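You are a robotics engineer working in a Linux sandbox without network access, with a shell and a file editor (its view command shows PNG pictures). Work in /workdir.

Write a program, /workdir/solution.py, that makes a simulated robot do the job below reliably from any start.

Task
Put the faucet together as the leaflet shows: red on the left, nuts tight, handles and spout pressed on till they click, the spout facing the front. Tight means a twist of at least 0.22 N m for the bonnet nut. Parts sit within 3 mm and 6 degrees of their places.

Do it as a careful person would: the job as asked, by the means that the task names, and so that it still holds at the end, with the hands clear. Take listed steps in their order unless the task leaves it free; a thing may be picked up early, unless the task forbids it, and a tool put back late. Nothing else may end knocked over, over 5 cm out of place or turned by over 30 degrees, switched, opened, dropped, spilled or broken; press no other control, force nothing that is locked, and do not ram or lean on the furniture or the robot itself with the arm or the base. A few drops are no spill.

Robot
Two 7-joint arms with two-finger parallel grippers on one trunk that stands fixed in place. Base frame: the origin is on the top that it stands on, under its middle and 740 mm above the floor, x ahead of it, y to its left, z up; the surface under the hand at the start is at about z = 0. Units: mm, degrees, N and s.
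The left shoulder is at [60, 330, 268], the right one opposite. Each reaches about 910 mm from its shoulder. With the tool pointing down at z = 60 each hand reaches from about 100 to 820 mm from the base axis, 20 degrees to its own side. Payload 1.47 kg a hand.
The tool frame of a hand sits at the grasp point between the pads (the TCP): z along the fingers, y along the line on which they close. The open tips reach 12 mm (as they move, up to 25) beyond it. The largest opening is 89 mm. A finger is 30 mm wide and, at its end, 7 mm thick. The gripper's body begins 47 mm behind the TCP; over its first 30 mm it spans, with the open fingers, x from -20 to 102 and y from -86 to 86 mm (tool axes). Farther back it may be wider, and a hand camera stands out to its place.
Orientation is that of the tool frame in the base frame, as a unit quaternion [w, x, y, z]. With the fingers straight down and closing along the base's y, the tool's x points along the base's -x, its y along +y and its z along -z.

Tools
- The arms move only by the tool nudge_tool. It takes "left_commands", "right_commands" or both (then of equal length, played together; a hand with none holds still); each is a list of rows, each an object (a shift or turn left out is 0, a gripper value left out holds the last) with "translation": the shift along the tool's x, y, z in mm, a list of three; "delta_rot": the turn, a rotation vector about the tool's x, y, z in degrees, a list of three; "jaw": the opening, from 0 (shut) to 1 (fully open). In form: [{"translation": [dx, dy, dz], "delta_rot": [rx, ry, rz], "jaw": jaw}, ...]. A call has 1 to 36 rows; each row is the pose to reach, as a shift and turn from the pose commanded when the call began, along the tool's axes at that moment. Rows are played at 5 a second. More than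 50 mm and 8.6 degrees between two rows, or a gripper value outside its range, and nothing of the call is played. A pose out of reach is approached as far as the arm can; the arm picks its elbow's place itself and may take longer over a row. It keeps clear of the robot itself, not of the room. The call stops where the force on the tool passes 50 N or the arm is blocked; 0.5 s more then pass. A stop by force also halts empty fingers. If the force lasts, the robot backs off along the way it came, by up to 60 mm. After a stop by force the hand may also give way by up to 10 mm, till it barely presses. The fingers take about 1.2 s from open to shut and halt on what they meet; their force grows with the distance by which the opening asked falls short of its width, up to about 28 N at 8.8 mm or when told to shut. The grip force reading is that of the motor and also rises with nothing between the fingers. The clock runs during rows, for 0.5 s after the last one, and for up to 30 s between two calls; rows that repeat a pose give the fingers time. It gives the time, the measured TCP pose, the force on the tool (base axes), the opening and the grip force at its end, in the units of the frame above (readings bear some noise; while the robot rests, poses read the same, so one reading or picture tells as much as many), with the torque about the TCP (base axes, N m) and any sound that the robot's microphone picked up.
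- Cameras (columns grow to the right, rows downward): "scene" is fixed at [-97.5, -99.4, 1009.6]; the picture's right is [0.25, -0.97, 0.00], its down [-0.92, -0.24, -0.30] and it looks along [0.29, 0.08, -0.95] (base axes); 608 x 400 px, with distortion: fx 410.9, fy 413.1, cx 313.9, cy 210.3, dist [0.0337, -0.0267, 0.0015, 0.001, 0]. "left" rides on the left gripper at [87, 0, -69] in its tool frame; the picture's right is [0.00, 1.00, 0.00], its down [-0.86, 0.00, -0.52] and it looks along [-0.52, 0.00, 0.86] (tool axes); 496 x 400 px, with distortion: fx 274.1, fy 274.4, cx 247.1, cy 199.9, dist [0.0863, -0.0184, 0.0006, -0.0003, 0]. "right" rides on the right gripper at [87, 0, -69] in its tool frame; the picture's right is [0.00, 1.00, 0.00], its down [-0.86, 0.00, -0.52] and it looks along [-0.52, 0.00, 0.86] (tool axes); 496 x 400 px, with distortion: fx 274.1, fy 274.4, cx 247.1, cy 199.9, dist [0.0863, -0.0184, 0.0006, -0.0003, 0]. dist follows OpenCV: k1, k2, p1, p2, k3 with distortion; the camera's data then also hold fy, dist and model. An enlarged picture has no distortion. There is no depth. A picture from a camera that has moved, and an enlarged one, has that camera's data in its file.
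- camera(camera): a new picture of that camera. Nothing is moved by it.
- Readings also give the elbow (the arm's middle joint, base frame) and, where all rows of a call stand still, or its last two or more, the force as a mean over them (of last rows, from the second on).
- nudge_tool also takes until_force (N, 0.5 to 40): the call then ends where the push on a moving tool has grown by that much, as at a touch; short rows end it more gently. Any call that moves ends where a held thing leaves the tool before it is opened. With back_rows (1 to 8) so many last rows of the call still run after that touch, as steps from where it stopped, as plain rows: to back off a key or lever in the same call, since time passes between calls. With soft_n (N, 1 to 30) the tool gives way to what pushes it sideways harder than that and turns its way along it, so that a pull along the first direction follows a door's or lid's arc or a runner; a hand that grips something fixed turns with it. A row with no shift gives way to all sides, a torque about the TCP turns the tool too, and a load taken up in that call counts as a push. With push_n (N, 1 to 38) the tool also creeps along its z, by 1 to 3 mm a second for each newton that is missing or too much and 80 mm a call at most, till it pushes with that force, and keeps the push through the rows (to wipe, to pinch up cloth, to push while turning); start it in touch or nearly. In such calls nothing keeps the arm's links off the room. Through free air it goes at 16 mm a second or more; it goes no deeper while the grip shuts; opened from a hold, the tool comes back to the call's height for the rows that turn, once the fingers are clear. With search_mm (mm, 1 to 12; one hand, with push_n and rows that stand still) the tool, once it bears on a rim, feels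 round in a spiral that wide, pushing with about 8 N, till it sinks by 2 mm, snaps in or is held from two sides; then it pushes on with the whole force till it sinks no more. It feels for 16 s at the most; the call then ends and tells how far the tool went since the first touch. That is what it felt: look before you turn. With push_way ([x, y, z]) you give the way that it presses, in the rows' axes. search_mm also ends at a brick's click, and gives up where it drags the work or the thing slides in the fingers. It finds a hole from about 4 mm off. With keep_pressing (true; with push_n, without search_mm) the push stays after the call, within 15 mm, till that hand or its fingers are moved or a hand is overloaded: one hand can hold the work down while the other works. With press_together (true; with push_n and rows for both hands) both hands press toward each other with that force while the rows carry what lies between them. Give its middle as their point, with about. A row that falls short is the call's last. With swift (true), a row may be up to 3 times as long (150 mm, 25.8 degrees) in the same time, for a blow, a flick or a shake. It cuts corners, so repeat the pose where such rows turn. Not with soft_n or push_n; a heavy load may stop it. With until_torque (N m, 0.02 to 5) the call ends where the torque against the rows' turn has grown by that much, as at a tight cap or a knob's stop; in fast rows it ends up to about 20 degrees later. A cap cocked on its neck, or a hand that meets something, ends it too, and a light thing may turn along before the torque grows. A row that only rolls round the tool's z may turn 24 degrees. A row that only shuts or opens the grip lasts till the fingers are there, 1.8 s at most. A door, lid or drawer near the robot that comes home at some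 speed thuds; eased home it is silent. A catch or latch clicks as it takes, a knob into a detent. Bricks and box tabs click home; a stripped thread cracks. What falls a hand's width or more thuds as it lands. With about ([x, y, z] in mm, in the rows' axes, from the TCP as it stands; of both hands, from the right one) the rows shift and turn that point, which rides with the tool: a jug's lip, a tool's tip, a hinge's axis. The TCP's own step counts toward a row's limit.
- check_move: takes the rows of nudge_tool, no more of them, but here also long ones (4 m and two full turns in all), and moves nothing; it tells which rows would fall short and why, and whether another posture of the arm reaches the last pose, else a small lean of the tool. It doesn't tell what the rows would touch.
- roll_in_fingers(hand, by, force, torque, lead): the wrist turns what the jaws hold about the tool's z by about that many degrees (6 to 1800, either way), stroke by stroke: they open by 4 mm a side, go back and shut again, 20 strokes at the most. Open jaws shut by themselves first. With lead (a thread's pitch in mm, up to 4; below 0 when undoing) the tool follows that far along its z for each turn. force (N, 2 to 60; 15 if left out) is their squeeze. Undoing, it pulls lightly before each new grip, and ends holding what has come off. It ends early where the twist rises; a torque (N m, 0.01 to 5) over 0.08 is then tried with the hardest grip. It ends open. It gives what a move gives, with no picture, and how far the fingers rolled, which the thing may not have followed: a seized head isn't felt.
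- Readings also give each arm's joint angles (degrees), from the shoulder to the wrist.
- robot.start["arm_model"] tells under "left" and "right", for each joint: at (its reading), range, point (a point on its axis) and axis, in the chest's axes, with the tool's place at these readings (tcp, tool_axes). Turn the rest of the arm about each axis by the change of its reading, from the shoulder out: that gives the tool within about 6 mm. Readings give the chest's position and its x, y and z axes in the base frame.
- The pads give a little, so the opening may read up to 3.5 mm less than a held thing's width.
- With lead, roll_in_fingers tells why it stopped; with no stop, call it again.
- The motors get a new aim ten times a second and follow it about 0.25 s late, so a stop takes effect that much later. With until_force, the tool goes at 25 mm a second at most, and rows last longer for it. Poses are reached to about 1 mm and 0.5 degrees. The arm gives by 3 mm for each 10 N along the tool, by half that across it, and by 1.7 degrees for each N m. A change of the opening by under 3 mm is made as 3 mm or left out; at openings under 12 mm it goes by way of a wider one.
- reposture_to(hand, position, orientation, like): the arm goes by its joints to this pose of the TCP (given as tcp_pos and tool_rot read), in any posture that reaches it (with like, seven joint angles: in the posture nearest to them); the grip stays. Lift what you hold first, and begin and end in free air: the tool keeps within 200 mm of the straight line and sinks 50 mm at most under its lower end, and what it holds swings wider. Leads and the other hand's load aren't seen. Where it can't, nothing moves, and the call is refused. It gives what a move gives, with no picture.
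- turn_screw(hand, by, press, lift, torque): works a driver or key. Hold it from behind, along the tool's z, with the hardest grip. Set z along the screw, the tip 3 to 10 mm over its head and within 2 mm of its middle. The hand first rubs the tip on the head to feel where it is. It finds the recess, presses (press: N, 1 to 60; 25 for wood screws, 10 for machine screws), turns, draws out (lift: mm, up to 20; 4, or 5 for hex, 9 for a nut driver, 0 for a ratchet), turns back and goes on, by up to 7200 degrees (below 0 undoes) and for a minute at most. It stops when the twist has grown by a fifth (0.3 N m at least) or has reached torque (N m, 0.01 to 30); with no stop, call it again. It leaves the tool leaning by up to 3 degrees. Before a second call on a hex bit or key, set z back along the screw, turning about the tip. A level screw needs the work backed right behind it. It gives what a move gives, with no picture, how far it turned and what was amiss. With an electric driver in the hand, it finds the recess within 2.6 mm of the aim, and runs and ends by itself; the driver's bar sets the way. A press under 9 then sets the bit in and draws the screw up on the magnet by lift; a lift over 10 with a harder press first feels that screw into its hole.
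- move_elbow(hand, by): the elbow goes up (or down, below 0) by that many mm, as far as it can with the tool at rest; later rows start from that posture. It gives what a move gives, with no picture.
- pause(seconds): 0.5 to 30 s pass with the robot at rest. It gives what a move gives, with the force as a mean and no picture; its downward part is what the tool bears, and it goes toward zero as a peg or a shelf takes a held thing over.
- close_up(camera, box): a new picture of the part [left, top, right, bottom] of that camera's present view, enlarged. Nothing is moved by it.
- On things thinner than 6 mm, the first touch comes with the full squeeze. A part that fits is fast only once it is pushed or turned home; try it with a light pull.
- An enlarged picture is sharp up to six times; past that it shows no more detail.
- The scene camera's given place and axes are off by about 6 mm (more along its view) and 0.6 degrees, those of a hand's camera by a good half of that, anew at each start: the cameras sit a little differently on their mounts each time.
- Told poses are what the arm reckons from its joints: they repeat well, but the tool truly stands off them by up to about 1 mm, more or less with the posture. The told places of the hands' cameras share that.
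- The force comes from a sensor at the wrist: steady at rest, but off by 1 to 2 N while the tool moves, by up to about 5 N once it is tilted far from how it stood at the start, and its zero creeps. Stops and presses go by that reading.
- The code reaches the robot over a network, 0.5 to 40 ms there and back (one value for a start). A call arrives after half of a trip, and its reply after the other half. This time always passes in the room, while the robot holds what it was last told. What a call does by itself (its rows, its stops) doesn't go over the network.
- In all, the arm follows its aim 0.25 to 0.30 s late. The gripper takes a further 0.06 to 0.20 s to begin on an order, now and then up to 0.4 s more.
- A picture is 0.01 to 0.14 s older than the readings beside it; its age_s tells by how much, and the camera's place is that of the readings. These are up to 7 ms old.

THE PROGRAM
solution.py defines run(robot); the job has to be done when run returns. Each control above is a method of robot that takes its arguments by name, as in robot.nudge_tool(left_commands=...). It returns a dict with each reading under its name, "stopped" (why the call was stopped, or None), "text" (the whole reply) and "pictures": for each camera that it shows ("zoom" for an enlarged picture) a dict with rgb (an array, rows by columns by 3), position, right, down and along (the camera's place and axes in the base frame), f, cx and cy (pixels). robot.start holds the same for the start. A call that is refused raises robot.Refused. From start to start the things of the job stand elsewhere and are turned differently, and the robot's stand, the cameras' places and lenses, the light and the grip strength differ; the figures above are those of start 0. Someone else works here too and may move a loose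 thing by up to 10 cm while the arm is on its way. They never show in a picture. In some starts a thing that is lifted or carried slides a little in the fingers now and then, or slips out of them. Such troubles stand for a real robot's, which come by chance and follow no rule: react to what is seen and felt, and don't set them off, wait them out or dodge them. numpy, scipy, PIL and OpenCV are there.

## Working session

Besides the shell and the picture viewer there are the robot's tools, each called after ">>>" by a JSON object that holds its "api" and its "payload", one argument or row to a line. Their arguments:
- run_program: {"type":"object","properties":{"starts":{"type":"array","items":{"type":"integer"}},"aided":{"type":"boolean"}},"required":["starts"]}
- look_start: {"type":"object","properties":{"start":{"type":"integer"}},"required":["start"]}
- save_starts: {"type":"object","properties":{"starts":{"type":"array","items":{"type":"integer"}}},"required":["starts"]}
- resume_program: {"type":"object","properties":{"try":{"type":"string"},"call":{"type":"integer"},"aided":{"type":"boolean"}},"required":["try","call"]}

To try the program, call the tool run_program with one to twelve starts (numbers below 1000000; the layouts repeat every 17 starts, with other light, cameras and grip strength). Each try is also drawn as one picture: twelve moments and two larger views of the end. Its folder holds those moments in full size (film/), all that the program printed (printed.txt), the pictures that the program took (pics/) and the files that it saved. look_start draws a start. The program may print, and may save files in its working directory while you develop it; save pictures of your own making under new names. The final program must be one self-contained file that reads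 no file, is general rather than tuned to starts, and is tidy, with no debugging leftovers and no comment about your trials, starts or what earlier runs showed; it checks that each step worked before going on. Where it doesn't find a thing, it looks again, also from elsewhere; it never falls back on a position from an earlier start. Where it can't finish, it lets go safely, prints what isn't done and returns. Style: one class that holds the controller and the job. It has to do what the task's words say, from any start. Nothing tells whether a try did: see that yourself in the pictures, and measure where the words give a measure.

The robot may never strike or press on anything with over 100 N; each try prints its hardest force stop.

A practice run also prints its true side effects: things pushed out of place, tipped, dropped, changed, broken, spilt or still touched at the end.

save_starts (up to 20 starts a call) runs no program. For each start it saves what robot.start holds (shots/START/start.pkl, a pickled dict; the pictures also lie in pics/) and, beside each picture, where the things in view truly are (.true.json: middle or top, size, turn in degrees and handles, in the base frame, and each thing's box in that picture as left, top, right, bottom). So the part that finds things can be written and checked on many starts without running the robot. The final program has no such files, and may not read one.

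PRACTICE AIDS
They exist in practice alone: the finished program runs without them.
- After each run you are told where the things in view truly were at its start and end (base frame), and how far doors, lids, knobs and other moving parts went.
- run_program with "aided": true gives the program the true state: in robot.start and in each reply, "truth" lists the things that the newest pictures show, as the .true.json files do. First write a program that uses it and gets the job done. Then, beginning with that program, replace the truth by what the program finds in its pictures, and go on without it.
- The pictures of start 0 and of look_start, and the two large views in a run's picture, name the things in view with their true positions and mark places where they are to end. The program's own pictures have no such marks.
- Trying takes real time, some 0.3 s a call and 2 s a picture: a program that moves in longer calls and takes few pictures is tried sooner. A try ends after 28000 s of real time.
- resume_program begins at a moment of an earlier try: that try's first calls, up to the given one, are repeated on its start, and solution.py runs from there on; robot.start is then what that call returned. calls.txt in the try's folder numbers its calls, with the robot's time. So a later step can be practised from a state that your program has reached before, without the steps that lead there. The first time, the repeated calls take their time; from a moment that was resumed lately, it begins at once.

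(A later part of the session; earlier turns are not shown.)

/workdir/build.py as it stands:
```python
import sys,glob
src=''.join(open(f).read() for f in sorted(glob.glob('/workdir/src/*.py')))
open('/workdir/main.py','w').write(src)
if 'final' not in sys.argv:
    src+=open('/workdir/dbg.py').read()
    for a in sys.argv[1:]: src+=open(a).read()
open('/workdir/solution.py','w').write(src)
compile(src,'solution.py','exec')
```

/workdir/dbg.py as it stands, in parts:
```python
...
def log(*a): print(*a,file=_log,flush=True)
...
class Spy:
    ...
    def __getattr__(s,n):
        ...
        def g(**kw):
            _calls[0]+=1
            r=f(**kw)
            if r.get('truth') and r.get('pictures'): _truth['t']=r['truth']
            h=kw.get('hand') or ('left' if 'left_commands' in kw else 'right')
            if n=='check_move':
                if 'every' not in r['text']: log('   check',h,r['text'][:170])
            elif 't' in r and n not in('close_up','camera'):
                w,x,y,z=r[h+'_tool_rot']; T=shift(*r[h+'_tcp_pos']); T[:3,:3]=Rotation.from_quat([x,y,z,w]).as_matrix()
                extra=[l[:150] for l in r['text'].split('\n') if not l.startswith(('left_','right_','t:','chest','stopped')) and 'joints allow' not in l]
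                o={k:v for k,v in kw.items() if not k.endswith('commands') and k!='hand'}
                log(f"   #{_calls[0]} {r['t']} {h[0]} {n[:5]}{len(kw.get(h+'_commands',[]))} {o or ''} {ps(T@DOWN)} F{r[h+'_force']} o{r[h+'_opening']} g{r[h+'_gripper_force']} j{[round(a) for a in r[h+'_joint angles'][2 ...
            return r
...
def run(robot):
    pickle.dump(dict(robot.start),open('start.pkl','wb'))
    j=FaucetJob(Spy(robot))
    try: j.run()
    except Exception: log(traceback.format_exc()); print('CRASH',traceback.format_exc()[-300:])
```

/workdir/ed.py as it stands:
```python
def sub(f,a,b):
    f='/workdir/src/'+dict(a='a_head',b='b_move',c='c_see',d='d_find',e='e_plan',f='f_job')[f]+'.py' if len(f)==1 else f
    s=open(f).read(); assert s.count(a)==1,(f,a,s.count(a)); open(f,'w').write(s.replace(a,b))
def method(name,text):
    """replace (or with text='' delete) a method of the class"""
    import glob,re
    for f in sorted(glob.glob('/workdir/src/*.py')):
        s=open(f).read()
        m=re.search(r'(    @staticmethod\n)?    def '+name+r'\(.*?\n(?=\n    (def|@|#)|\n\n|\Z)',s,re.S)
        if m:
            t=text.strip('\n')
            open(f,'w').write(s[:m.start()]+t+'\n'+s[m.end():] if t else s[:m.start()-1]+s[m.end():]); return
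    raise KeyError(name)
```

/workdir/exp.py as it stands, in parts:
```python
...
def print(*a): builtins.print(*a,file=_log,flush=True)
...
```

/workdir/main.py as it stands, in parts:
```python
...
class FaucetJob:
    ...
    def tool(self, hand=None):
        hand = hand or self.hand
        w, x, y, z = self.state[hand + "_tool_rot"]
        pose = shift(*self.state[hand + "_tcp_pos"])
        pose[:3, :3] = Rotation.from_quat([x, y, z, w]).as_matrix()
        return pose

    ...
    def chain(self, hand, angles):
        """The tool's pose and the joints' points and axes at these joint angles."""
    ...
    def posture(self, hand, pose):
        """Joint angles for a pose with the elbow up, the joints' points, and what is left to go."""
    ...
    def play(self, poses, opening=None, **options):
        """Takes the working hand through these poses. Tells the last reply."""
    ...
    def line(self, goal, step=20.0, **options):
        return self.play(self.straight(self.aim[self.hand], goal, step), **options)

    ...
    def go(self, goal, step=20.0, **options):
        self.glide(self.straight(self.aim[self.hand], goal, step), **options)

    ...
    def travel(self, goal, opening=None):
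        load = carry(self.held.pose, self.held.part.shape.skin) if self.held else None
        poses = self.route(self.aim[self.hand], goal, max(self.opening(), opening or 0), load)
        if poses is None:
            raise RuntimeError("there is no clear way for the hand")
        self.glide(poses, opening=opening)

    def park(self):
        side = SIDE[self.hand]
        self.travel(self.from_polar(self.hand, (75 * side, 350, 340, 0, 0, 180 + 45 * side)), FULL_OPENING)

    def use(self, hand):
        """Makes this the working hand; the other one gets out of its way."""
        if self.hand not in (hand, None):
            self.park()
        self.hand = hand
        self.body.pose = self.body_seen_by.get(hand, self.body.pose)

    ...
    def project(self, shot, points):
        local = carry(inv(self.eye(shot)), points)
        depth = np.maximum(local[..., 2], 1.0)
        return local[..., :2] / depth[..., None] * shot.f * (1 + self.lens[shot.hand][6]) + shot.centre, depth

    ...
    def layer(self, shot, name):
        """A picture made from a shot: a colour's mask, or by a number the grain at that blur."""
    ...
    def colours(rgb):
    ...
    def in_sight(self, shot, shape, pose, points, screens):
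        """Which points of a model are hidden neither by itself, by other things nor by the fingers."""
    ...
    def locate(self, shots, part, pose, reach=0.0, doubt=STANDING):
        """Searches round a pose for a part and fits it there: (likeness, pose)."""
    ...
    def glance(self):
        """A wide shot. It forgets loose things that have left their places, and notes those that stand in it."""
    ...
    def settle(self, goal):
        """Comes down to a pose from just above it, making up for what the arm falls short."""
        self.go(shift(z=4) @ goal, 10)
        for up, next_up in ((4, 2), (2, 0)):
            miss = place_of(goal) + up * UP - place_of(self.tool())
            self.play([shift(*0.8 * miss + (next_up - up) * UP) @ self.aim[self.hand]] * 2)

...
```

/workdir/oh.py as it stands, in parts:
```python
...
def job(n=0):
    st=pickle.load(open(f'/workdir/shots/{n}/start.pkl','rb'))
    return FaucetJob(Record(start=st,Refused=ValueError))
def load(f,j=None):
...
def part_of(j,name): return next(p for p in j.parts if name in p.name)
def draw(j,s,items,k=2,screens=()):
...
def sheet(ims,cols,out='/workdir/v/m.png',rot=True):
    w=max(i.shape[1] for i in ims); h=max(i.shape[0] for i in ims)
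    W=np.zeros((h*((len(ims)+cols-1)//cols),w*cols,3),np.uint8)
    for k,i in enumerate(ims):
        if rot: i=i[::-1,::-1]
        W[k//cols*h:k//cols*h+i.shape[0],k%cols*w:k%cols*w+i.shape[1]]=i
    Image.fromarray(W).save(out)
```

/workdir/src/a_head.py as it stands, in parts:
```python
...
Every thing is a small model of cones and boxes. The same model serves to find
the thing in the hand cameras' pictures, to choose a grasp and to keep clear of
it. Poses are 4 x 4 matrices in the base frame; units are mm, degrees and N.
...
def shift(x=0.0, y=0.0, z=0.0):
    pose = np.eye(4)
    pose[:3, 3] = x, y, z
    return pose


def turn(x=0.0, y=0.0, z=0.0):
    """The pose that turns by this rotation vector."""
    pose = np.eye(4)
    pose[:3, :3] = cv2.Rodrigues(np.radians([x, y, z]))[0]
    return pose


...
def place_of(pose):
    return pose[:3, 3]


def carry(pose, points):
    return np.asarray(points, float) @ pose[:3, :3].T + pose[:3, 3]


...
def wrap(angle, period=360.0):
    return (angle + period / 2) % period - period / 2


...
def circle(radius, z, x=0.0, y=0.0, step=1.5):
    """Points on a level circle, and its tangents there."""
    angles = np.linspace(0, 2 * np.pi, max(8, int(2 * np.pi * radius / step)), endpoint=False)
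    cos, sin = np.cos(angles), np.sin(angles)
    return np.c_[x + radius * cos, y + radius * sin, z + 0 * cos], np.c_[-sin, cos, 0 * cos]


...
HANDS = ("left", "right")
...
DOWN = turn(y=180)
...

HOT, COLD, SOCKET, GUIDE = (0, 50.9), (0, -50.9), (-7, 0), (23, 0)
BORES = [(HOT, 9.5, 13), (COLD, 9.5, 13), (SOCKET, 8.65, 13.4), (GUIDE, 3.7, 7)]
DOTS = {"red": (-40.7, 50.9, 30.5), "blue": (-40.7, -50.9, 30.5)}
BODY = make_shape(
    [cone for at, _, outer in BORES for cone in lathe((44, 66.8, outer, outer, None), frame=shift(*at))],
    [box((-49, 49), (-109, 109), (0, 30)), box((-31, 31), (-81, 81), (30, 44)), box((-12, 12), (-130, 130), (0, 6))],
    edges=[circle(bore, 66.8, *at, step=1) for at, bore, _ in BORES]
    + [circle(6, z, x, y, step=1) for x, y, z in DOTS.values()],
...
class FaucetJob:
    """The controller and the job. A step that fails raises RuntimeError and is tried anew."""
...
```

```bash
cd /workdir
python3 - <<'E'
from oh import *
j=job(); m=j.robot.start['arm_model']['left']; print(m['range'],m['at']); print(np.round(j.chain('left',np.zeros(7))[1]))
E
grep -E '^   #[0-9]* [0-9.]* l ' runs/017_start4/log.txt | awk '{print $1,$4,$5,$9}' | tail -14; grep -h 'out of reach,' runs/017_start[246]/log.txt | sed 's/.* j\[/j[/' | cut -c1-220 | head; grep -E '^   #[0-9]* [0-9.]* l ' runs/017_start6/log.txt | awk '{print $1,$4,$5,$9}' | sed -n '10,18p;32,36p'
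```

```text
[[-175.0, 175.0], [-116.0, 118.0], [-175.0, 175.0], [-3.0, 181.0], [-175.0, 175.0], [-95.0, 178.0], [-175.0, 175.0]] [33.01, -6.77, -3.89, 114.53, -0.48, 72.26, -150.69]
[[  60.  330.  268.]
 [  60.  330.  268.]
 [  60.  330.  561.]
 [ 112.  330.  561.]
 [  35.  330.  904.]
 [  35.  330.  904.]
 [ -41.  330. 1001.]]
#7 nudge16 [264.9,12.1,330.6][0.2,0.0,78.6] j[4,1,-46]
#9 nudge11 [323.8,0.5,194.2][0.1,-0.1,18.9] j[-4,-1,-109]
#11 nudge15 [351.9,41.5,194.9][-0.0,-0.2,108.8] j[-1,0,-26]
#13 nudge9 [328.5,-49.3,195.3][0.1,-0.2,148.3] j[6,0,23]
#15 nudge15 [323.6,1.4,194.6][-0.0,-0.3,-121.3] j[2,1,109]
#17 nudge11 [325.2,61.3,330.0][0.1,0.1,178.7] j[-5,-2,46]
#19 nudge8 [341.0,18.2,397.7][-0.3,18.1,162.4] j[-2,-12,39]
#36 nudge11 [338.7,283.5,397.0][0.2,17.9,176.8] j[-15,-20,27]
#41 nudge8 [250.1,158.3,396.7][-0.1,0.1,160.5] j[-7,-4,29]
#43 nudge15 [324.9,539.2,401.8][-0.1,10.0,-164.9] j[-38,-32,11]
#45 nudge9 [150.8,667.3,339.3][0.1,-0.0,-135.0] j[-50,-42,13]
#421 nudge36 [519.7,-56.7,214.9][16.0,-0.9,-167.1] j[-110,-30,70]
#422 nudge15 [422.2,-191.4,199.5][18.4,0.4,-171.0] j[-93,-65,97]
#423 nudge6 [423.4,-190.5,220.0][18.4,0.4,-170.5] j[-93,-62,96]
j[-92,-49,1]  ['left hand out of reach,approached as far as the arm can: row 8 (row 8: joint 1 at its end (1 is at the shoulder); short by 10.0 mm and 1.0 degrees)']
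j[-93,-65,97]  ['left hand out of reach,approached as far as the arm can: row 5 (row 5: joint 1 at its end (1 is at the shoulder); short by 15.0 mm and 1.0 degrees)']
j[-93,-62,96]  ['left hand out of reach,approached as far as the arm can: row 3 (row 3: joint 1 at its end (1 is at the shoulder); short by 4.0 mm and 0.0 degrees)']
j[-89,-84,44]  ['left hand out of reach,approached as far as the arm can: row 6 (row 6: joint 1 at its end (1 is at the shoulder); short by 6.0 mm and 0.0 degrees)']
j[42,-8,-28]  ['left hand out of reach,approached as far as the arm can: row 6 (row 6: the arm would meet the other arm; short by 10.0 mm and 3.0 degrees)']
j[42,-7,-29]  ['left hand out of reach,approached as far as the arm can: row 2 (row 2: the arm would meet the other arm; short by 15.0 mm and 6.0 degrees)']
j[42,-7,-29]  ['left hand out of reach,approached as far as the arm can: row 2 (row 2: the arm would meet the other arm; short by 19.0 mm and 7.0 degrees)']
j[42,-7,-29]  ['left hand out of reach,approached as far as the arm can: row 2 (row 2: the arm would meet the other arm; short by 19.0 mm and 7.0 degrees)']
#35 nudge11 [338.4,284.0,397.3][0.1,17.9,176.8] j[-21,-29,37]
#51 nudge8 [251.0,158.1,397.6][0.2,0.0,160.1] j[-16,-11,37]
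#56 nudge15 [324.0,539.1,402.9][-0.3,10.1,-164.8] j[-39,-41,20]
#58 nudge9 [149.7,668.0,340.0][-0.0,-0.1,-135.0] j[-48,-49,22]
#84 nudge12 [199.2,454.6,101.7][-0.1,-14.0,-134.9] j[-65,-52,50]
#87 nudge1 [199.3,454.8,101.9][-0.1,-14.0,-134.9] j[-65,-52,50]
#88 nudge10 {'until_force': o32.6
#89 nudge1 [198.1,454.6,56.5][-0.1,-14.0,-134.9] j[-76,-61,50]
#91 nudge6 [198.3,454.7,86.4][-0.1,-14.0,-134.9] j[-69,-55,50]
#106 nudge14 [364.8,77.1,287.9][-0.1,-5.0,78.3] j[-62,-44,-22]
#108 nudge21 [391.1,112.4,287.9][-0.1,-4.8,-151.4] j[-58,-22,82]
#112 nudge10 [358.4,211.8,98.8][-0.0,0.3,164.9] j[-72,-54,47]
#115 nudge1 [358.4,211.9,98.8][-0.0,0.3,164.9] j[-72,-54,47]
#116 nudge10 {'until_force': o33.3
```

```bash
cd /workdir; python3 - <<'E'
from ed import *
sub('/workdir/dbg.py',"r[h+'_joint angles'][2::2]]}","r[h+'_joint angles']]}")
sub('/workdir/dbg.py',"print('CRASH',traceback.format_exc()[-300:])","print('CRASH',traceback.format_exc().strip().split('\\n')[-1][:150])")
E
cat > x2.py <<'E'
def run(robot):
    j=FaucetJob(Spy(robot)); R=j.robot
    def rep():
        T=j.tool(); x,y,z,w=Rotation.from_matrix(T[:3,:3]).as_quat()
        j.state.update(R.reposture_to(hand=j.hand,position=place_of(T).tolist(),orientation=[w,x,y,z],like=j.posture(j.hand,T)[0].tolist())); j.aim[j.hand]=j.tool(); log('elbow',j.state[j.hand+'_elbow'])
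    def elb(by):
        j.state.update(R.move_elbow(hand=j.hand,by=by)); j.aim[j.hand]=j.tool(); log('elbow',j.state[j.hand+'_elbow'])
    def tr(f,*a):
        try: f(*a)
        except Exception as e: log('ERR',repr(e)[:200])
    try:
        for h in HANDS: j.hand=h; j.go(shift(z=60)@j.tool(),40)
        j.use('left'); j.park(); log('elbow',j.state['left_elbow'])
        far=shift(200,-250,200)@turn(z=130)@DOWN
        tr(elb,100); tr(j.travel,far); tr(elb,200); tr(j.park); tr(rep); tr(j.travel,far); tr(j.go,shift(z=-120)@far); tr(j.park); tr(j.travel,far); tr(rep)
        C=shift(370,-50,230)@turn(z=130)@DOWN
        j.travel(C); log({k:j.state[k] for k in ('left_ft_torque','left_force')})
        global _log
        keep=_log; rng=np.random.default_rng(0); res={}
        _log=open('log2.txt','w')
        def degauss(T,n=12,a=1.5,r=0.0):
            rows=[]
            for k in range(n):
                s=(1-k/n)*(-1)**(k//1)
                rows.append(shift(a*s,a*s*0.6,a*s*0.5)@T@turn(r*s,r*s,0))
            j.play(rows+[T]*2)
        def circ(T,n=16,a=1.5):
            j.play([shift(*carry(turn(z=90*k),(a*(1-k/n),0,0)))@T for k in range(n)]+[T]*2)
        for k in range(6):
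            T=shift(*rng.uniform(-30,30,3))@C
            e=lambda T:np.round(place_of(j.tool())-place_of(T),1)
            def rec(n,T):
                a=e(T); j.line(shift(z=-6)@j.aim['left'],0.5); b=e(shift(z=-6)@T); j.line(shift(z=-14)@j.aim['left'],1); res.setdefault(n,[]).append(np.r_[a,b,e(shift(z=-20)@T)])
            j.go(shift(z=20)@T); j.settle(T); rec('settle',T)
            j.go(shift(*rng.uniform(-5,5,2),20)@T); j.play([shift(z=10)@T,T,T]); rec('plain',T)
            j.go(shift(*rng.uniform(-5,5,2),20)@T); j.play([shift(z=10)@T,T,T]); circ(T); rec('circ',T)
            j.go(shift(*rng.uniform(-5,5,2),20)@T); j.play([shift(z=10)@T,T,T]); circ(T); circ(shift(*-e(T))@T); rec('circ2',T)
            j.go(shift(*rng.uniform(-5,5,2),20)@T)
            for z in (12,8,5,3,1.5,0):
                m=place_of(T)-place_of(j.tool()); j.play([shift(0.6*m[0],0.6*m[1],m[2]+z)@j.aim['left']]*2)
            rec('steps',T)
        _log=keep
        for n,v in res.items(): log(n); log(np.array(v))
    except Exception: log(traceback.format_exc()); print('CRASH')
E
python3 build.py x2.py
```

```text
(no output)
```

>>> {"api": "run_program", "payload": {
  "starts": [6],
  "aided": true
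}}

```text
start 6: the program ran to its end; ended at 457 s after 202 calls; force stops 0; side effects: none; picture: runs/018_start6/film.png
truly, at the start (base frame, mm): hot cartridge middle [199.0, 456.0, 28.0], turned 149.0 degrees; trim bell middle [430.0, -328.0, 18.0], turned 150.0 degrees; cold cartridge middle [358.0, 212.0, 28.0], turned -103.0 degrees; trim bell middle [128.0, -218.0, 18.0], turned -81.0 degrees; spout collar middle [316.0, -339.0, 12.0], turned -112.0 degrees; lift rod middle [196.0, 343.0, 66.0], turned -74.0 degrees; bonnet nut middle [175.0, -34.0, 7.0], turned 96.0 degrees; hot handle middle [333.0, -253.0, 16.0], turned -91.0 degrees; bonnet nut middle [218.0, -105.0, 7.0], turned -91.0 degrees; cold handle middle [456.0, -124.0, 16.0], turned -109.0 degrees; faucet spout middle [247.0, 246.0, 84.0], turned -74.0 degrees; drilled block middle [241.0, 286.0, 14.0], turned -74.0 degrees; leaflet middle [659.0, 23.0, 133.0], turned -91.0 degrees
truly, at the end (base frame, mm): hot cartridge middle [199.0, 456.0, 28.0], turned 149.0 degrees; cold cartridge middle [358.0, 212.0, 28.0], turned -103.0 degrees; trim bell middle [128.0, -218.0, 18.0], turned -81.0 degrees; spout collar middle [316.0, -339.0, 12.0], turned -112.0 degrees; lift rod middle [196.0, 343.0, 66.0], turned -74.0 degrees; bonnet nut middle [175.0, -34.0, 7.0], turned 96.0 degrees; hot handle middle [333.0, -253.0, 16.0], turned -91.0 degrees; bonnet nut middle [218.0, -105.0, 7.0], turned -91.0 degrees; cold handle middle [456.0, -124.0, 16.0], turned -109.0 degrees; faucet spout middle [247.0, 246.0, 84.0], turned -74.0 degrees; leaflet middle [659.0, 23.0, 133.0], turned -91.0 degrees; drilled block middle [241.0, 286.0, 14.0], turned -74.0 degrees
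```

```bash
cd /workdir; sed 's/ F\[.* j\[/ j[/' runs/018_start6/log.txt | cut -c1-230
```

```text
   #1 1.2 l nudge3  [359.4,291.7,416.2][0.1,0.0,-0.0] j[82,-50,-38,112,-30,109,-135]  
   #2 2.4 r nudge3  [384.0,-75.1,385.3][0.0,0.0,0.0] j[40,-12,-2,104,0,88,-142]  
   #3 7.4 r nudge22  [324.9,-583.5,352.6][-0.0,-0.1,-163.0] j[-9,-25,-27,117,-11,85,-50]  
   #4 9.9 r nudge10  [150.6,-667.7,339.7][-0.0,0.1,135.1] j[-32,-31,-32,122,-16,85,-14]  
   #5 14.9 l nudge22  [265.9,596.4,361.0][0.2,0.1,163.0] j[20,-47,-44,118,-31,98,-36]  
   #6 17.5 l nudge10  [150.9,667.8,339.5][0.1,0.1,-135.0] j[-4,-45,-47,121,-31,93,2]  
elbow [-124.9, 356.0, 500.1]
   #7 19.1 l move_0 {'by': 100} [151.0,667.7,339.8][0.1,0.1,-135.1] j[-56,-26,-15,122,-6,83,-24]  ['left hand out of reach,approached as far as the arm can: row 1']
elbow [3.0, 268.9, 553.8]
   #8 26.9 l nudge36  [387.2,-124.5,219.9][0.1,-0.1,143.9] j[18,23,43,95,-16,69,29]  
   #9 28.9 l nudge8  [215.4,-242.8,200.6][0.2,-0.3,131.0] j[40,33,46,87,-24,71,40]  ['left hand out of reach,approached as far as the arm can: row 6 (row 6: the arm would meet the other arm; short by 17.0 mm and 1.0 degrees)']
ERR RuntimeError('a move ended early: out of reach')
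   #10 30.1 l move_0 {'by': 200} [215.7,-242.3,200.8][0.2,-0.3,131.0] j[58,27,21,88,-10,68,32]  ['left hand out of reach,approached as far as the arm can: row 1']
elbow [137.0, 172.1, 508.2]
   #11 37.9 l nudge36  [268.5,646.6,322.8][0.2,0.3,-146.8] j[-13,-25,-35,121,-14,80,-10]  
   #12 39.9 l nudge7  [148.4,667.2,339.7][0.2,0.3,-135.1] j[-23,-35,-38,122,-20,87,-10]  
   #13 41.7 l repos0 {'position': [148.4,667.2,339.7],'orientation': [np.float64(0.0010001450315451233),np.float64(0.9241340091476942),np.float64(0.3820554020502372),np.float64(0.003000435094635371)],'like': [-75.523985222416,-25.
elbow [43.0, 254.0, 555.0]
   #14 49.5 l nudge36  [388.2,-124.4,221.6][-0.1,0.1,143.8] j[8,28,57,94,-25,71,34]  
   #15 51.3 l nudge8  [216.2,-242.9,203.0][-0.0,0.1,131.1] j[34,37,56,86,-32,74,45]  ['left hand out of reach,approached as far as the arm can: row 6 (row 6: the arm would meet the other arm; short by 18.0 mm and 1.0 degrees)']
ERR RuntimeError('a move ended early: out of reach')
   #16 52.1 l nudge8  [215.6,-243.5,198.9][0.1,0.2,131.2] j[34,38,56,87,-32,73,45]  ['left hand out of reach,approached as far as the arm can: row 1 (row 1: the arm would meet the other arm; short by 13.0 mm and 0.0 degrees)']
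ERR RuntimeError('a move ended early: out of reach')
   #17 60.0 l nudge36  [273.4,646.4,323.0][-0.1,0.0,-146.8] j[-71,-20,13,120,4,79,-27]  
   #18 61.9 l nudge7  [153.4,667.9,340.4][-0.2,-0.2,-135.3] j[-76,-25,2,122,0,82,-30]  
   #19 69.9 l nudge36  [366.5,-147.3,218.8][-0.1,-0.0,142.2] j[12,30,57,93,-26,72,37]  
   #20 71.5 l nudge7  [217.1,-243.4,201.6][-0.5,0.2,131.3] j[34,38,56,86,-32,74,45]  ['left hand out of reach,approached as far as the arm can: row 5 (row 5: the arm would meet the other arm; short by 15.0 mm and 1.0 degrees)']
ERR RuntimeError('a move ended early: out of reach')
   #21 73.3 l repos0 {'position': [217.1,-243.4,201.6],'orientation': [np.float64(-0.003000475613079997),np.float64(0.9111444278386259),np.float64(-0.4120653175296529),np.float64(0.003000475613079997)],'like': [74.85610637938336,2
elbow [107.1, 164.1, 510.2]
   #22 75.9 l nudge10  [370.0,-49.3,228.9][-0.3,0.0,130.3] j[56,4,-5,112,0,64,1]  
{'left_ft_torque': [-0.02, 0.02, 0.0], 'left_force': [0.2, 0.2, -0.6]}
settle
[[-0.6 -0.2 -0.8 -0.4  0.1 -0.3 -0.4 -0.3 -0.6]
 [-0.4 -0.2 -0.3 -0.4 -0.3  0.1  0.  -0.4 -0.4]
 [-0.  -0.1 -0.3 -0.   0.1  0.2 -0.1 -0.3 -0.1]
 [-0.3 -0.4 -0.5 -0.5 -0.1 -0.  -0.2 -0.1 -0.5]
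 [ 0.4  0.4 -0.   0.3 -0.3  0.1 -0.2 -0.8  0.4]
 [ 0.1 -0.   0.4  0.1  0.4  0.3 -0.   0.4 -0.2]]
plain
[[-0.3  0.5 -0.1 -0.5  0.5  0.1 -0.5  0.  -0.7]
 [-0.2 -0.2  0.6 -0.1 -0.1  0.9  0.3 -0.4  0.1]
 [-0.1 -0.1 -0.6 -0.  -0.1  0.2 -0.2 -0.1 -0.1]
 [-0.3  0.2 -0.1  0.   0.2  0.7  0.3 -0.1 -0.4]
 [-0.5 -0.1 -0.  -0.6 -0.1  0.6 -0.4 -0.5 -0.6]
 [ 0.2 -0.1  0.  -0.1  0.4  0.7  0.1 -0.1 -0.2]]
circ
[[-0.1 -0.1 -0.5 -0.  -0.1 -0.1  0.4 -0.1  0.3]
 [-0.1 -0.5 -0.  -0.3 -0.7  0.4 -0.3  0.1  0.4]
 [-0.  -0.4 -0.4 -0.2 -0.4 -0.1 -0.  -0.4  0.3]
 [ 0.2 -0.2 -0.   0.1 -0.2  0.4 -0.1 -0.2  0.2]
 [-0.1 -0.3 -0.5 -0.1 -0.4 -0.1  0.  -0.5 -0.7]
 [ 0.1  0.2  0.1 -0.  -0.3 -0.2  0.2 -0.3 -0.6]]
circ2
[[ 0.1  0.3 -0.1  0.2  0.3  0.7 -0.   0.  -0.2]
 [-0.1  0.1  0.6  0.   0.5 -0.3  0.   0.2 -0.2]
 [-0.3 -0.7 -0.1 -0.  -0.5  0.1 -0.  -0.4  0.1]
 [ 0.1  0.2 -0.2  0.2 -0.2  0.5  0.6 -0.4  0.2]
 [ 0.   0.1 -0.   0.   0.2  0.5  0.2 -0.1  0.1]
 [ 0.2 -0.   0.5 -0.  -0.1  0.4  0.5 -0.4  0.3]]
steps
[[ 0.2  0.2  0.   0.2  0.3  0.1 -0.2  0.3  0.2]
 [ 0.8  0.3 -0.1  0.5  0.2  0.5  0.8 -0.   0.3]
 [ 0.2  0.6  0.4 -0.   0.4 -0.7  0.6 -0.1  0.1]
 [ 0.3 -0.3 -0.8  0.2 -0.1 -0.2  0.  -0.1 -0.3]
 [-0.1 -0.3 -0.5 -0.4 -0.3  0.4 -0.4 -0.3 -0.3]
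 [-0.3  0.8  0.2 -0.3  0.2  0.1 -0.   0.2 -0.4]]
```

```bash
cd /workdir; for s in 5 8; do grep 'locate hot handle' runs/017_start$s/log.txt | head -4; done; grep -A14 ' survey' runs/017_start1/log.txt; sed -n '/measure hot trim/,$p' runs/017_start1/log.txt | head -12 | cut -c1-200; grep 'locate cold trim' runs/017_start3/log.txt | tail -14 | head -7;  cat > t5.py <<'E'
from oh import *
j=job(); ims=[]
for f in [sorted(glob.glob(f'runs/017_start{n}/s*look_again_hot_handle.png'))[0] for n in (5,8)]:
    s=load(f,j); p=part_of(j,'hot handle'); sc,P=j.locate([s],p,p.pose,6); ims.append(draw(j,s,[(p.shape,P)],1)); ims.append(np.dstack([j.layer(s,c)*255 for c in ('red','white','blue')]).astype(np.uint8))
for f in sorted(glob.glob(f'runs/017_start7/s*.png'))[:1]:
    s=load(f,j); ims.append(s.rgb); ims.append(np.dstack([j.layer(s,c)*255 for c in ('red','brass','blue')]).astype(np.uint8))
for f in sorted(glob.glob(f'runs/017_start3/s*look_again_cold_trim*.png'))[1:3]:
    s=load(f,j); ims.append(s.rgb)
sheet(ims,4)
E
python3 t5.py
```

```text
 locate hot handle 0.82 [383.8,-331.1,0.0][0.0,0.0,29.6] from [386.0,-332.0,0.0][0.0,0.0,0.0] (0.6s)
 locate hot handle 0.47 [384.0,-332.7,0.0][0.0,0.0,29.5] from [383.8,-331.1,0.0][0.0,0.0,29.6] (0.5s)
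 locate hot handle 0.71 [383.9,-332.5,0.0][0.0,0.0,29.7] from [386.0,-332.0,0.0][0.0,0.0,0.0] (0.6s)
 locate hot handle 0.47 [383.9,-332.6,0.0][0.0,0.0,29.6] from [383.9,-332.5,0.0][0.0,0.0,29.7] (0.5s)
 locate hot handle 0.78 [398.8,-391.0,0.0][0.0,0.0,20.3] from [402.0,-392.0,0.0][0.0,0.0,0.0] (1.3s)
 locate hot handle 0.78 [398.8,-391.0,0.0][0.0,0.0,20.2] from [374.0,-404.0,0.0][0.0,0.0,0.0] (0.7s)
 locate hot handle 0.47 [398.7,-392.6,0.0][0.0,0.0,20.1] from [398.8,-391.0,0.0][0.0,0.0,20.3] (0.5s)
 locate hot handle 0.73 [399.4,-392.2,0.0][0.0,0.0,20.4] from [402.0,-392.0,0.0][0.0,0.0,0.0] (0.6s)
 survey 
     faucet body [369.2,-149.6,0.0][0.0,0.0,-0.1]
     leaflet [412.0,-217.0,0.0][0.0,0.0,0.0]
     drilled block [436.8,182.7,0.0][0.0,0.0,-79.2]
     hot cartridge [159.7,189.8,0.0][0.0,0.0,0.0]
     cold cartridge [276.8,160.6,0.0][0.0,0.0,0.0]
     hot bonnet nut [223.3,-343.7,0.0][0.0,0.0,0.0]
     cold bonnet nut [217.2,-436.2,0.0][0.0,0.0,0.0]
     hot trim bell [238.1,-99.6,0.0][0.0,0.0,0.0]
     cold trim bell [505.9,-142.5,0.0][0.0,0.0,0.0]
     spout collar [389.7,-484.0,0.0][0.0,0.0,0.0]
     hot handle [360.3,-407.7,0.0][0.0,0.0,1.2]
     cold handle [507.1,-365.7,0.0][0.0,0.0,5.1]
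     spout [479.4,149.3,5.0][0.1,1.4,-169.4]
     lift rod [394.2,244.6,6.0][-2.0,2.1,-77.6] (263.1s)
 measure hot trim bell [0.5,1.0,0.9][0.0,0.0,0.0] (5.3s)
 install ok (114.6s)
 choose none (0.1s)
 choose none (0.3s)
 choose none (0.2s)
 choose none (0.2s)
 !install: neither hand can take it where it stands
   #390 745.2 l nudge2  [393.4,-94.9,277.5][0.0,-4.8,-169.3] F[0.4,-0.6,-1.1] o88.3 g0.0 j[-30,12,54]  
 recover ok (1.0s)
 choose none (0.1s)
 choose none (0.2s)
 choose none (0.2s)
 locate cold trim bell 0.61 [307.9,-268.1,0.0][0.0,0.0,0.0] from [294.0,-256.0,0.0][0.0,0.0,0.0] (0.1s)
 locate cold trim bell 0.61 [307.8,-268.1,0.0][0.0,0.0,0.0] from [322.0,-268.0,0.0][0.0,0.0,0.0] (0.1s)
 locate cold trim bell 0.67 [298.1,-253.5,0.0][0.0,0.0,0.0] from [298.0,-264.0,0.0][0.0,0.0,0.0] (0.1s)
 locate cold trim bell 0.63 [297.7,-248.6,0.0][0.0,0.0,0.0] from [298.1,-253.5,0.0][0.0,0.0,0.0] (0.1s)
 locate cold trim bell 0.77 [299.2,-261.2,0.0][0.0,0.0,0.0] from [302.0,-260.0,0.0][0.0,0.0,0.0] (0.1s)
 locate cold trim bell 0.26 [305.2,-258.5,0.0][0.0,0.0,0.0] from [299.2,-261.2,0.0][0.0,0.0,0.0] (0.2s)
 locate cold trim bell 0.77 [298.8,-260.8,0.0][0.0,0.0,0.0] from [302.0,-260.0,0.0][0.0,0.0,0.0] (0.1s)
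```

View /workdir/v/m.png

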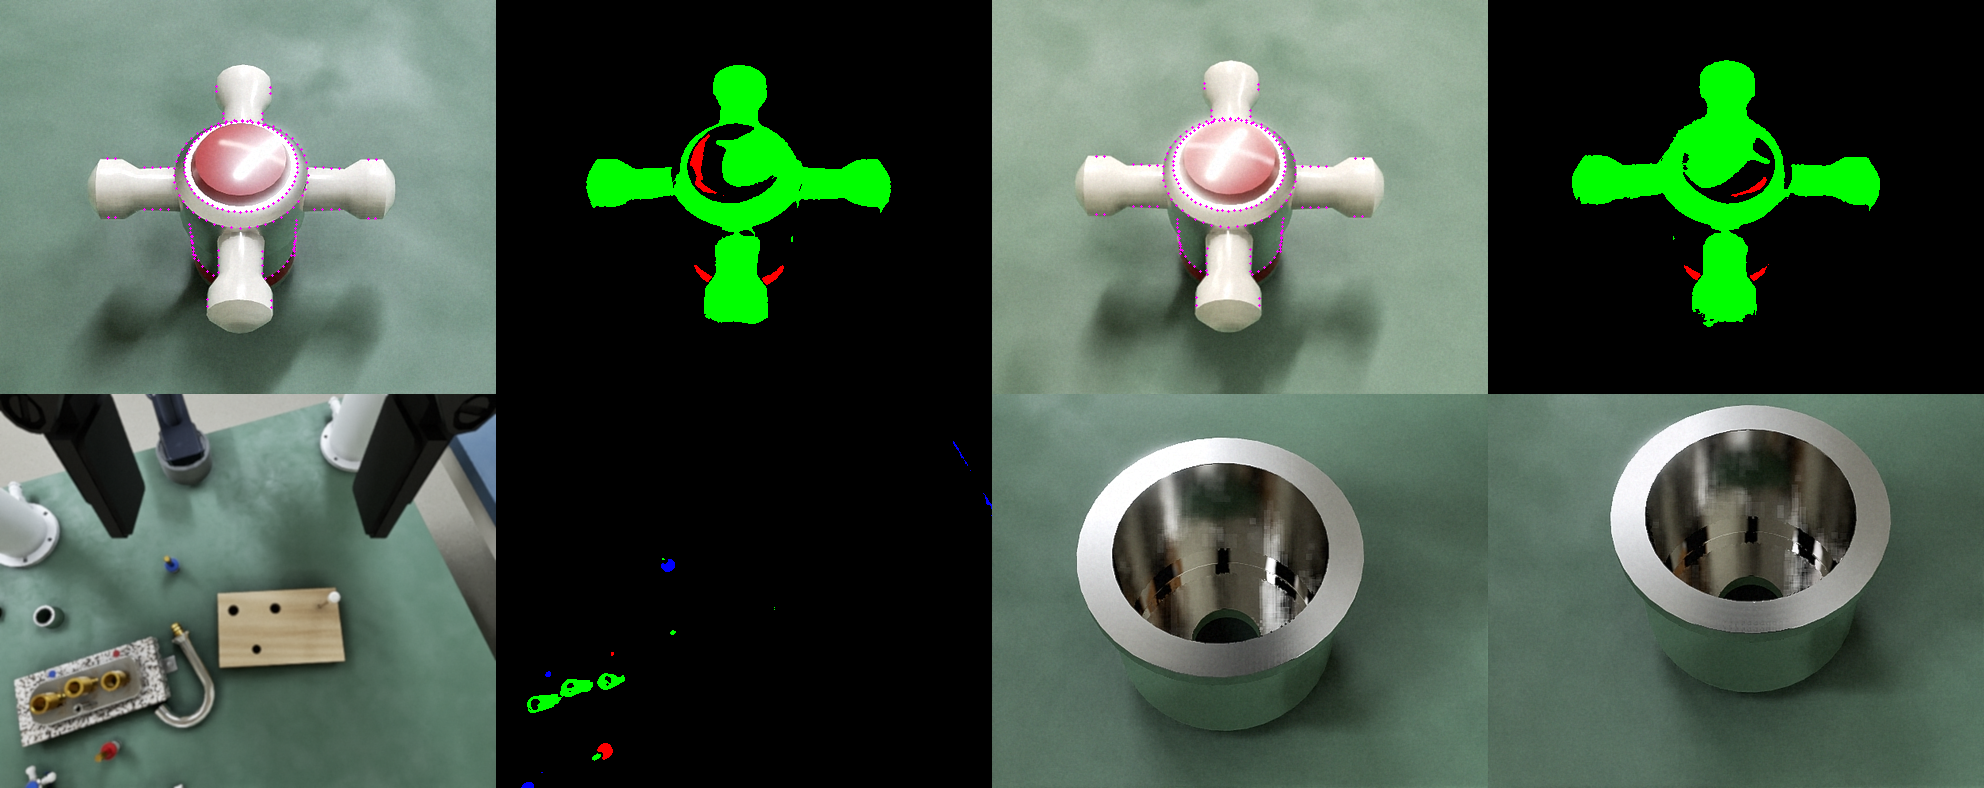

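```bash
cd /workdir
cat > t5.py <<'E'
from oh import *
j=job()
for n in range(1,9):
  for h in HANDS:
    acc={}
    for f in sorted(glob.glob(f'runs/017_start{n}/s*_calibrate.png'))+sorted(glob.glob(f'runs/017_start{n}/s*look_again*.png'))[:9]:
        s=load(f,j)
        if s.hand!=h: continue
        hsv=cv2.cvtColor(j.layer(s,'smooth')/255,cv2.COLOR_RGB2HSV)
        m=j.layer(s,'mat')>0
        if m.mean()>.2: acc.setdefault('mat',[]).append(np.median(hsv[m],0)[None])
        t=j.body if 'calib' in f else part_of(j,f.split('again_')[1][:-4].replace('_',' '))
        if t.pose is None or 'calib' in f: continue
        for c,p in t.shape.marks.items():
            p=p[j.in_sight(s,t.shape,t.pose,p,[])]
            if len(p): px=np.clip(j.project(s,carry(t.pose,p))[0].round().astype(int),0,[490,390]); acc.setdefault(c,[]).append(hsv[px[:,1],px[:,0]])
    if acc: print(n,h[0],' '.join(f"{c}:{(lambda v:'%d %.2f %.2f'%(np.median(wrap(v[:,0]-100)+100),*np.median(v[:,1:],0)))(np.vstack(v))}" for c,v in acc.items() if c!='plain'))
s=load('runs/017_start7/s001',j); hsv=cv2.cvtColor(j.layer(s,'smooth')/255,cv2.COLOR_RGB2HSV); print(np.median(hsv[j.layer(s,'mat')>0],0))
v=[]
for d in glob.glob('shots/*/start.pkl'):
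    st=pickle.load(open(d,'rb'))
    for c in ('left','right','scene'):
        L=j.colours(np.asarray(st['pictures'][c]['rgb'])); hsv=cv2.cvtColor(L['smooth']/255,cv2.COLOR_RGB2HSV)
        if L['mat'].mean()>.1: v.append(np.median(hsv[L['mat']>0],0))
print(np.percentile(v,[0,5,50,95,100],axis=0))
print({k:(v if k!='rgb' else v.shape) for k,v in st['pictures']['scene'].items()})
E
python3 t5.py
```

```text
1 l mat:114 0.21 0.45
1 r mat:102 0.21 0.55 red:2 0.63 0.48 brass:47 0.71 0.73 blue:222 0.46 0.53
2 l mat:137 0.18 0.43
2 r mat:126 0.16 0.55 red:1 0.71 0.58 brass:48 0.56 0.53 blue:222 0.53 0.69
3 l mat:140 0.21 0.45 brass:49 0.61 0.77
3 r mat:140 0.22 0.47 red:0 0.48 0.61 brass:56 0.59 0.40 blue:221 0.48 0.56
4 l mat:131 0.20 0.47
4 r mat:137 0.20 0.58 red:0 0.51 0.68 brass:48 0.68 0.57 blue:222 0.64 0.71
5 l mat:146 0.20 0.38 blue:224 0.72 0.43 brass:47 0.70 0.63
5 r mat:148 0.19 0.52 red:-3 0.30 0.68 brass:49 0.62 0.65 white:63 0.04 0.83
6 l mat:127 0.18 0.50 red:0 0.64 0.48 brass:47 0.67 0.78 blue:224 0.55 0.62
6 r mat:142 0.18 0.49
8 l mat:128 0.19 0.44 brass:48 0.63 0.82
8 r mat:126 0.18 0.47 red:2 0.40 0.75 brass:55 0.56 0.80 blue:222 0.51 0.65 white:44 0.08 0.85
[149.04   0.24   0.46]
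[[ 91.81   0.17   0.3 ]
 [106.32   0.2    0.34]
 [132.25   0.23   0.42]
 [150.26   0.26   0.57]
 [155.09   0.28   0.64]]
{'position': array([-211.6,  461. ,  768.7]), 'right': array([-0.71, -0.71,  0.  ]), 'down': array([-0.45,  0.45, -0.77]), 'along': array([ 0.54, -0.54, -0.64]), 'f': 551.7, 'cx': 313.9, 'cy': 210.3, 'fy': 554.7, 'dist': array([ 0.03, -0.03,  0.  ,  0.  ,  0.  ]), 'model': 'radial', 'age_s': 0.067, 'rgb': (400, 608, 3)}
```

```bash
cd /workdir; python3 - <<'E'
from ed import *
method('colours','''
    @staticmethod
    def colours(rgb):
        """Masks of the colours that matter. The green mat tells the picture's cast and brightness."""
        smooth = cv2.GaussianBlur(rgb.astype(np.float32), (0, 0), 0.7)
        greenest = smooth[smooth[..., 1] > 1.05 * smooth[..., ::2].max(2) + 2]
        cast = np.sqrt(greenest[:, 2].mean() / greenest[:, 0].mean() / 1.05) if len(greenest) > 10000 else 1
        red, green, _ = cv2.split(even := smooth * np.float32([cast, 1, 1 / cast]) / 255)
        hue, strength, light = cv2.split(cv2.cvtColor(even, cv2.COLOR_RGB2HSV))
        green = (hue > 90) & (hue < 180) & ((strength > 0.14) | (green - red > 0.04))
        level = np.median(light[green]) if green.mean() > 0.05 else 0.4
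        dark = light < 0.45 * level
        yellow = (hue > 22) & (hue < 68)
        masks = {"red": ((hue < 12) | (hue > 335)) & (strength > np.interp(light, (0.2, 0.8), (0.4, 0.15))),
                 "blue": (hue > 205) & (hue < 245) & (strength > np.interp(light, (0.2, 0.8), (0.4, 0.2))),
                 "brass": yellow & (hue > 33) & (strength > np.interp(light, (0.45, 0.95), (0.55, 0.3))),
                 "wood": yellow & (strength > 0.12) & (strength < 0.5) & (light > level),
                 "white": (strength < 0.22) & (light > 0.9 * level) & ~green}
        masks = {name: mask & (light > 0.1) for name, mask in masks.items()}
        masks.update(mat=green & ~dark, odd=~green | dark, plain=~green & (strength < 0.4), dark=light < 0.7 * level)
        return {"smooth": smooth, **{name: mask.astype(np.float32) for name, mask in masks.items()}}
''')
sub('a','HOT, COLD, SOCKET, GUIDE = (0, 50.9), (0, -50.9)','HOT, COLD, SOCKET, GUIDE = (0, 50.8), (0, -50.8)')
sub('a','{"red": (-40.7, 50.9, 30.5), "blue": (-40.7, -50.9, 30.5)}','{"red": (-40.7, 50.8, 30), "blue": (-40.7, -50.8, 30)}')
sub('a','(44, 66.8, outer','(44, 66, outer')
sub('a','circle(bore, 66.8,','circle(bore, 66,')
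E
cat > t5.py <<'E'
from oh import *
j=job(); ims=[]
def mk(s): return (np.dstack([j.layer(s,'red')+j.layer(s,'brass')+.5*j.layer(s,'wood'),j.layer(s,'brass')+.3*j.layer(s,'mat')+.3*j.layer(s,'wood'),j.layer(s,'blue')])+.6*j.layer(s,'white')[...,None]).clip(0,1).__mul__(255).astype(np.uint8)
for f in sorted(glob.glob(f'runs/017_start1/s*glance.png'))[:8]+['runs/017_start7/s001']:
    s=load(f,j); ims.append(s.rgb)
ims=[ims[k] for k in (0,1,4,5)]
for f in [sorted(glob.glob(f'runs/017_start1/s*glance.png'))[k] for k in (0,4)]+['runs/017_start7/s001',sorted(glob.glob(f'runs/017_start8/s*look_again_hot_handle.png'))[0]]: ims.append(mk(load(f,j)))
sheet(ims,4)
E
python3 t5.py
```

```text
(no output)
```

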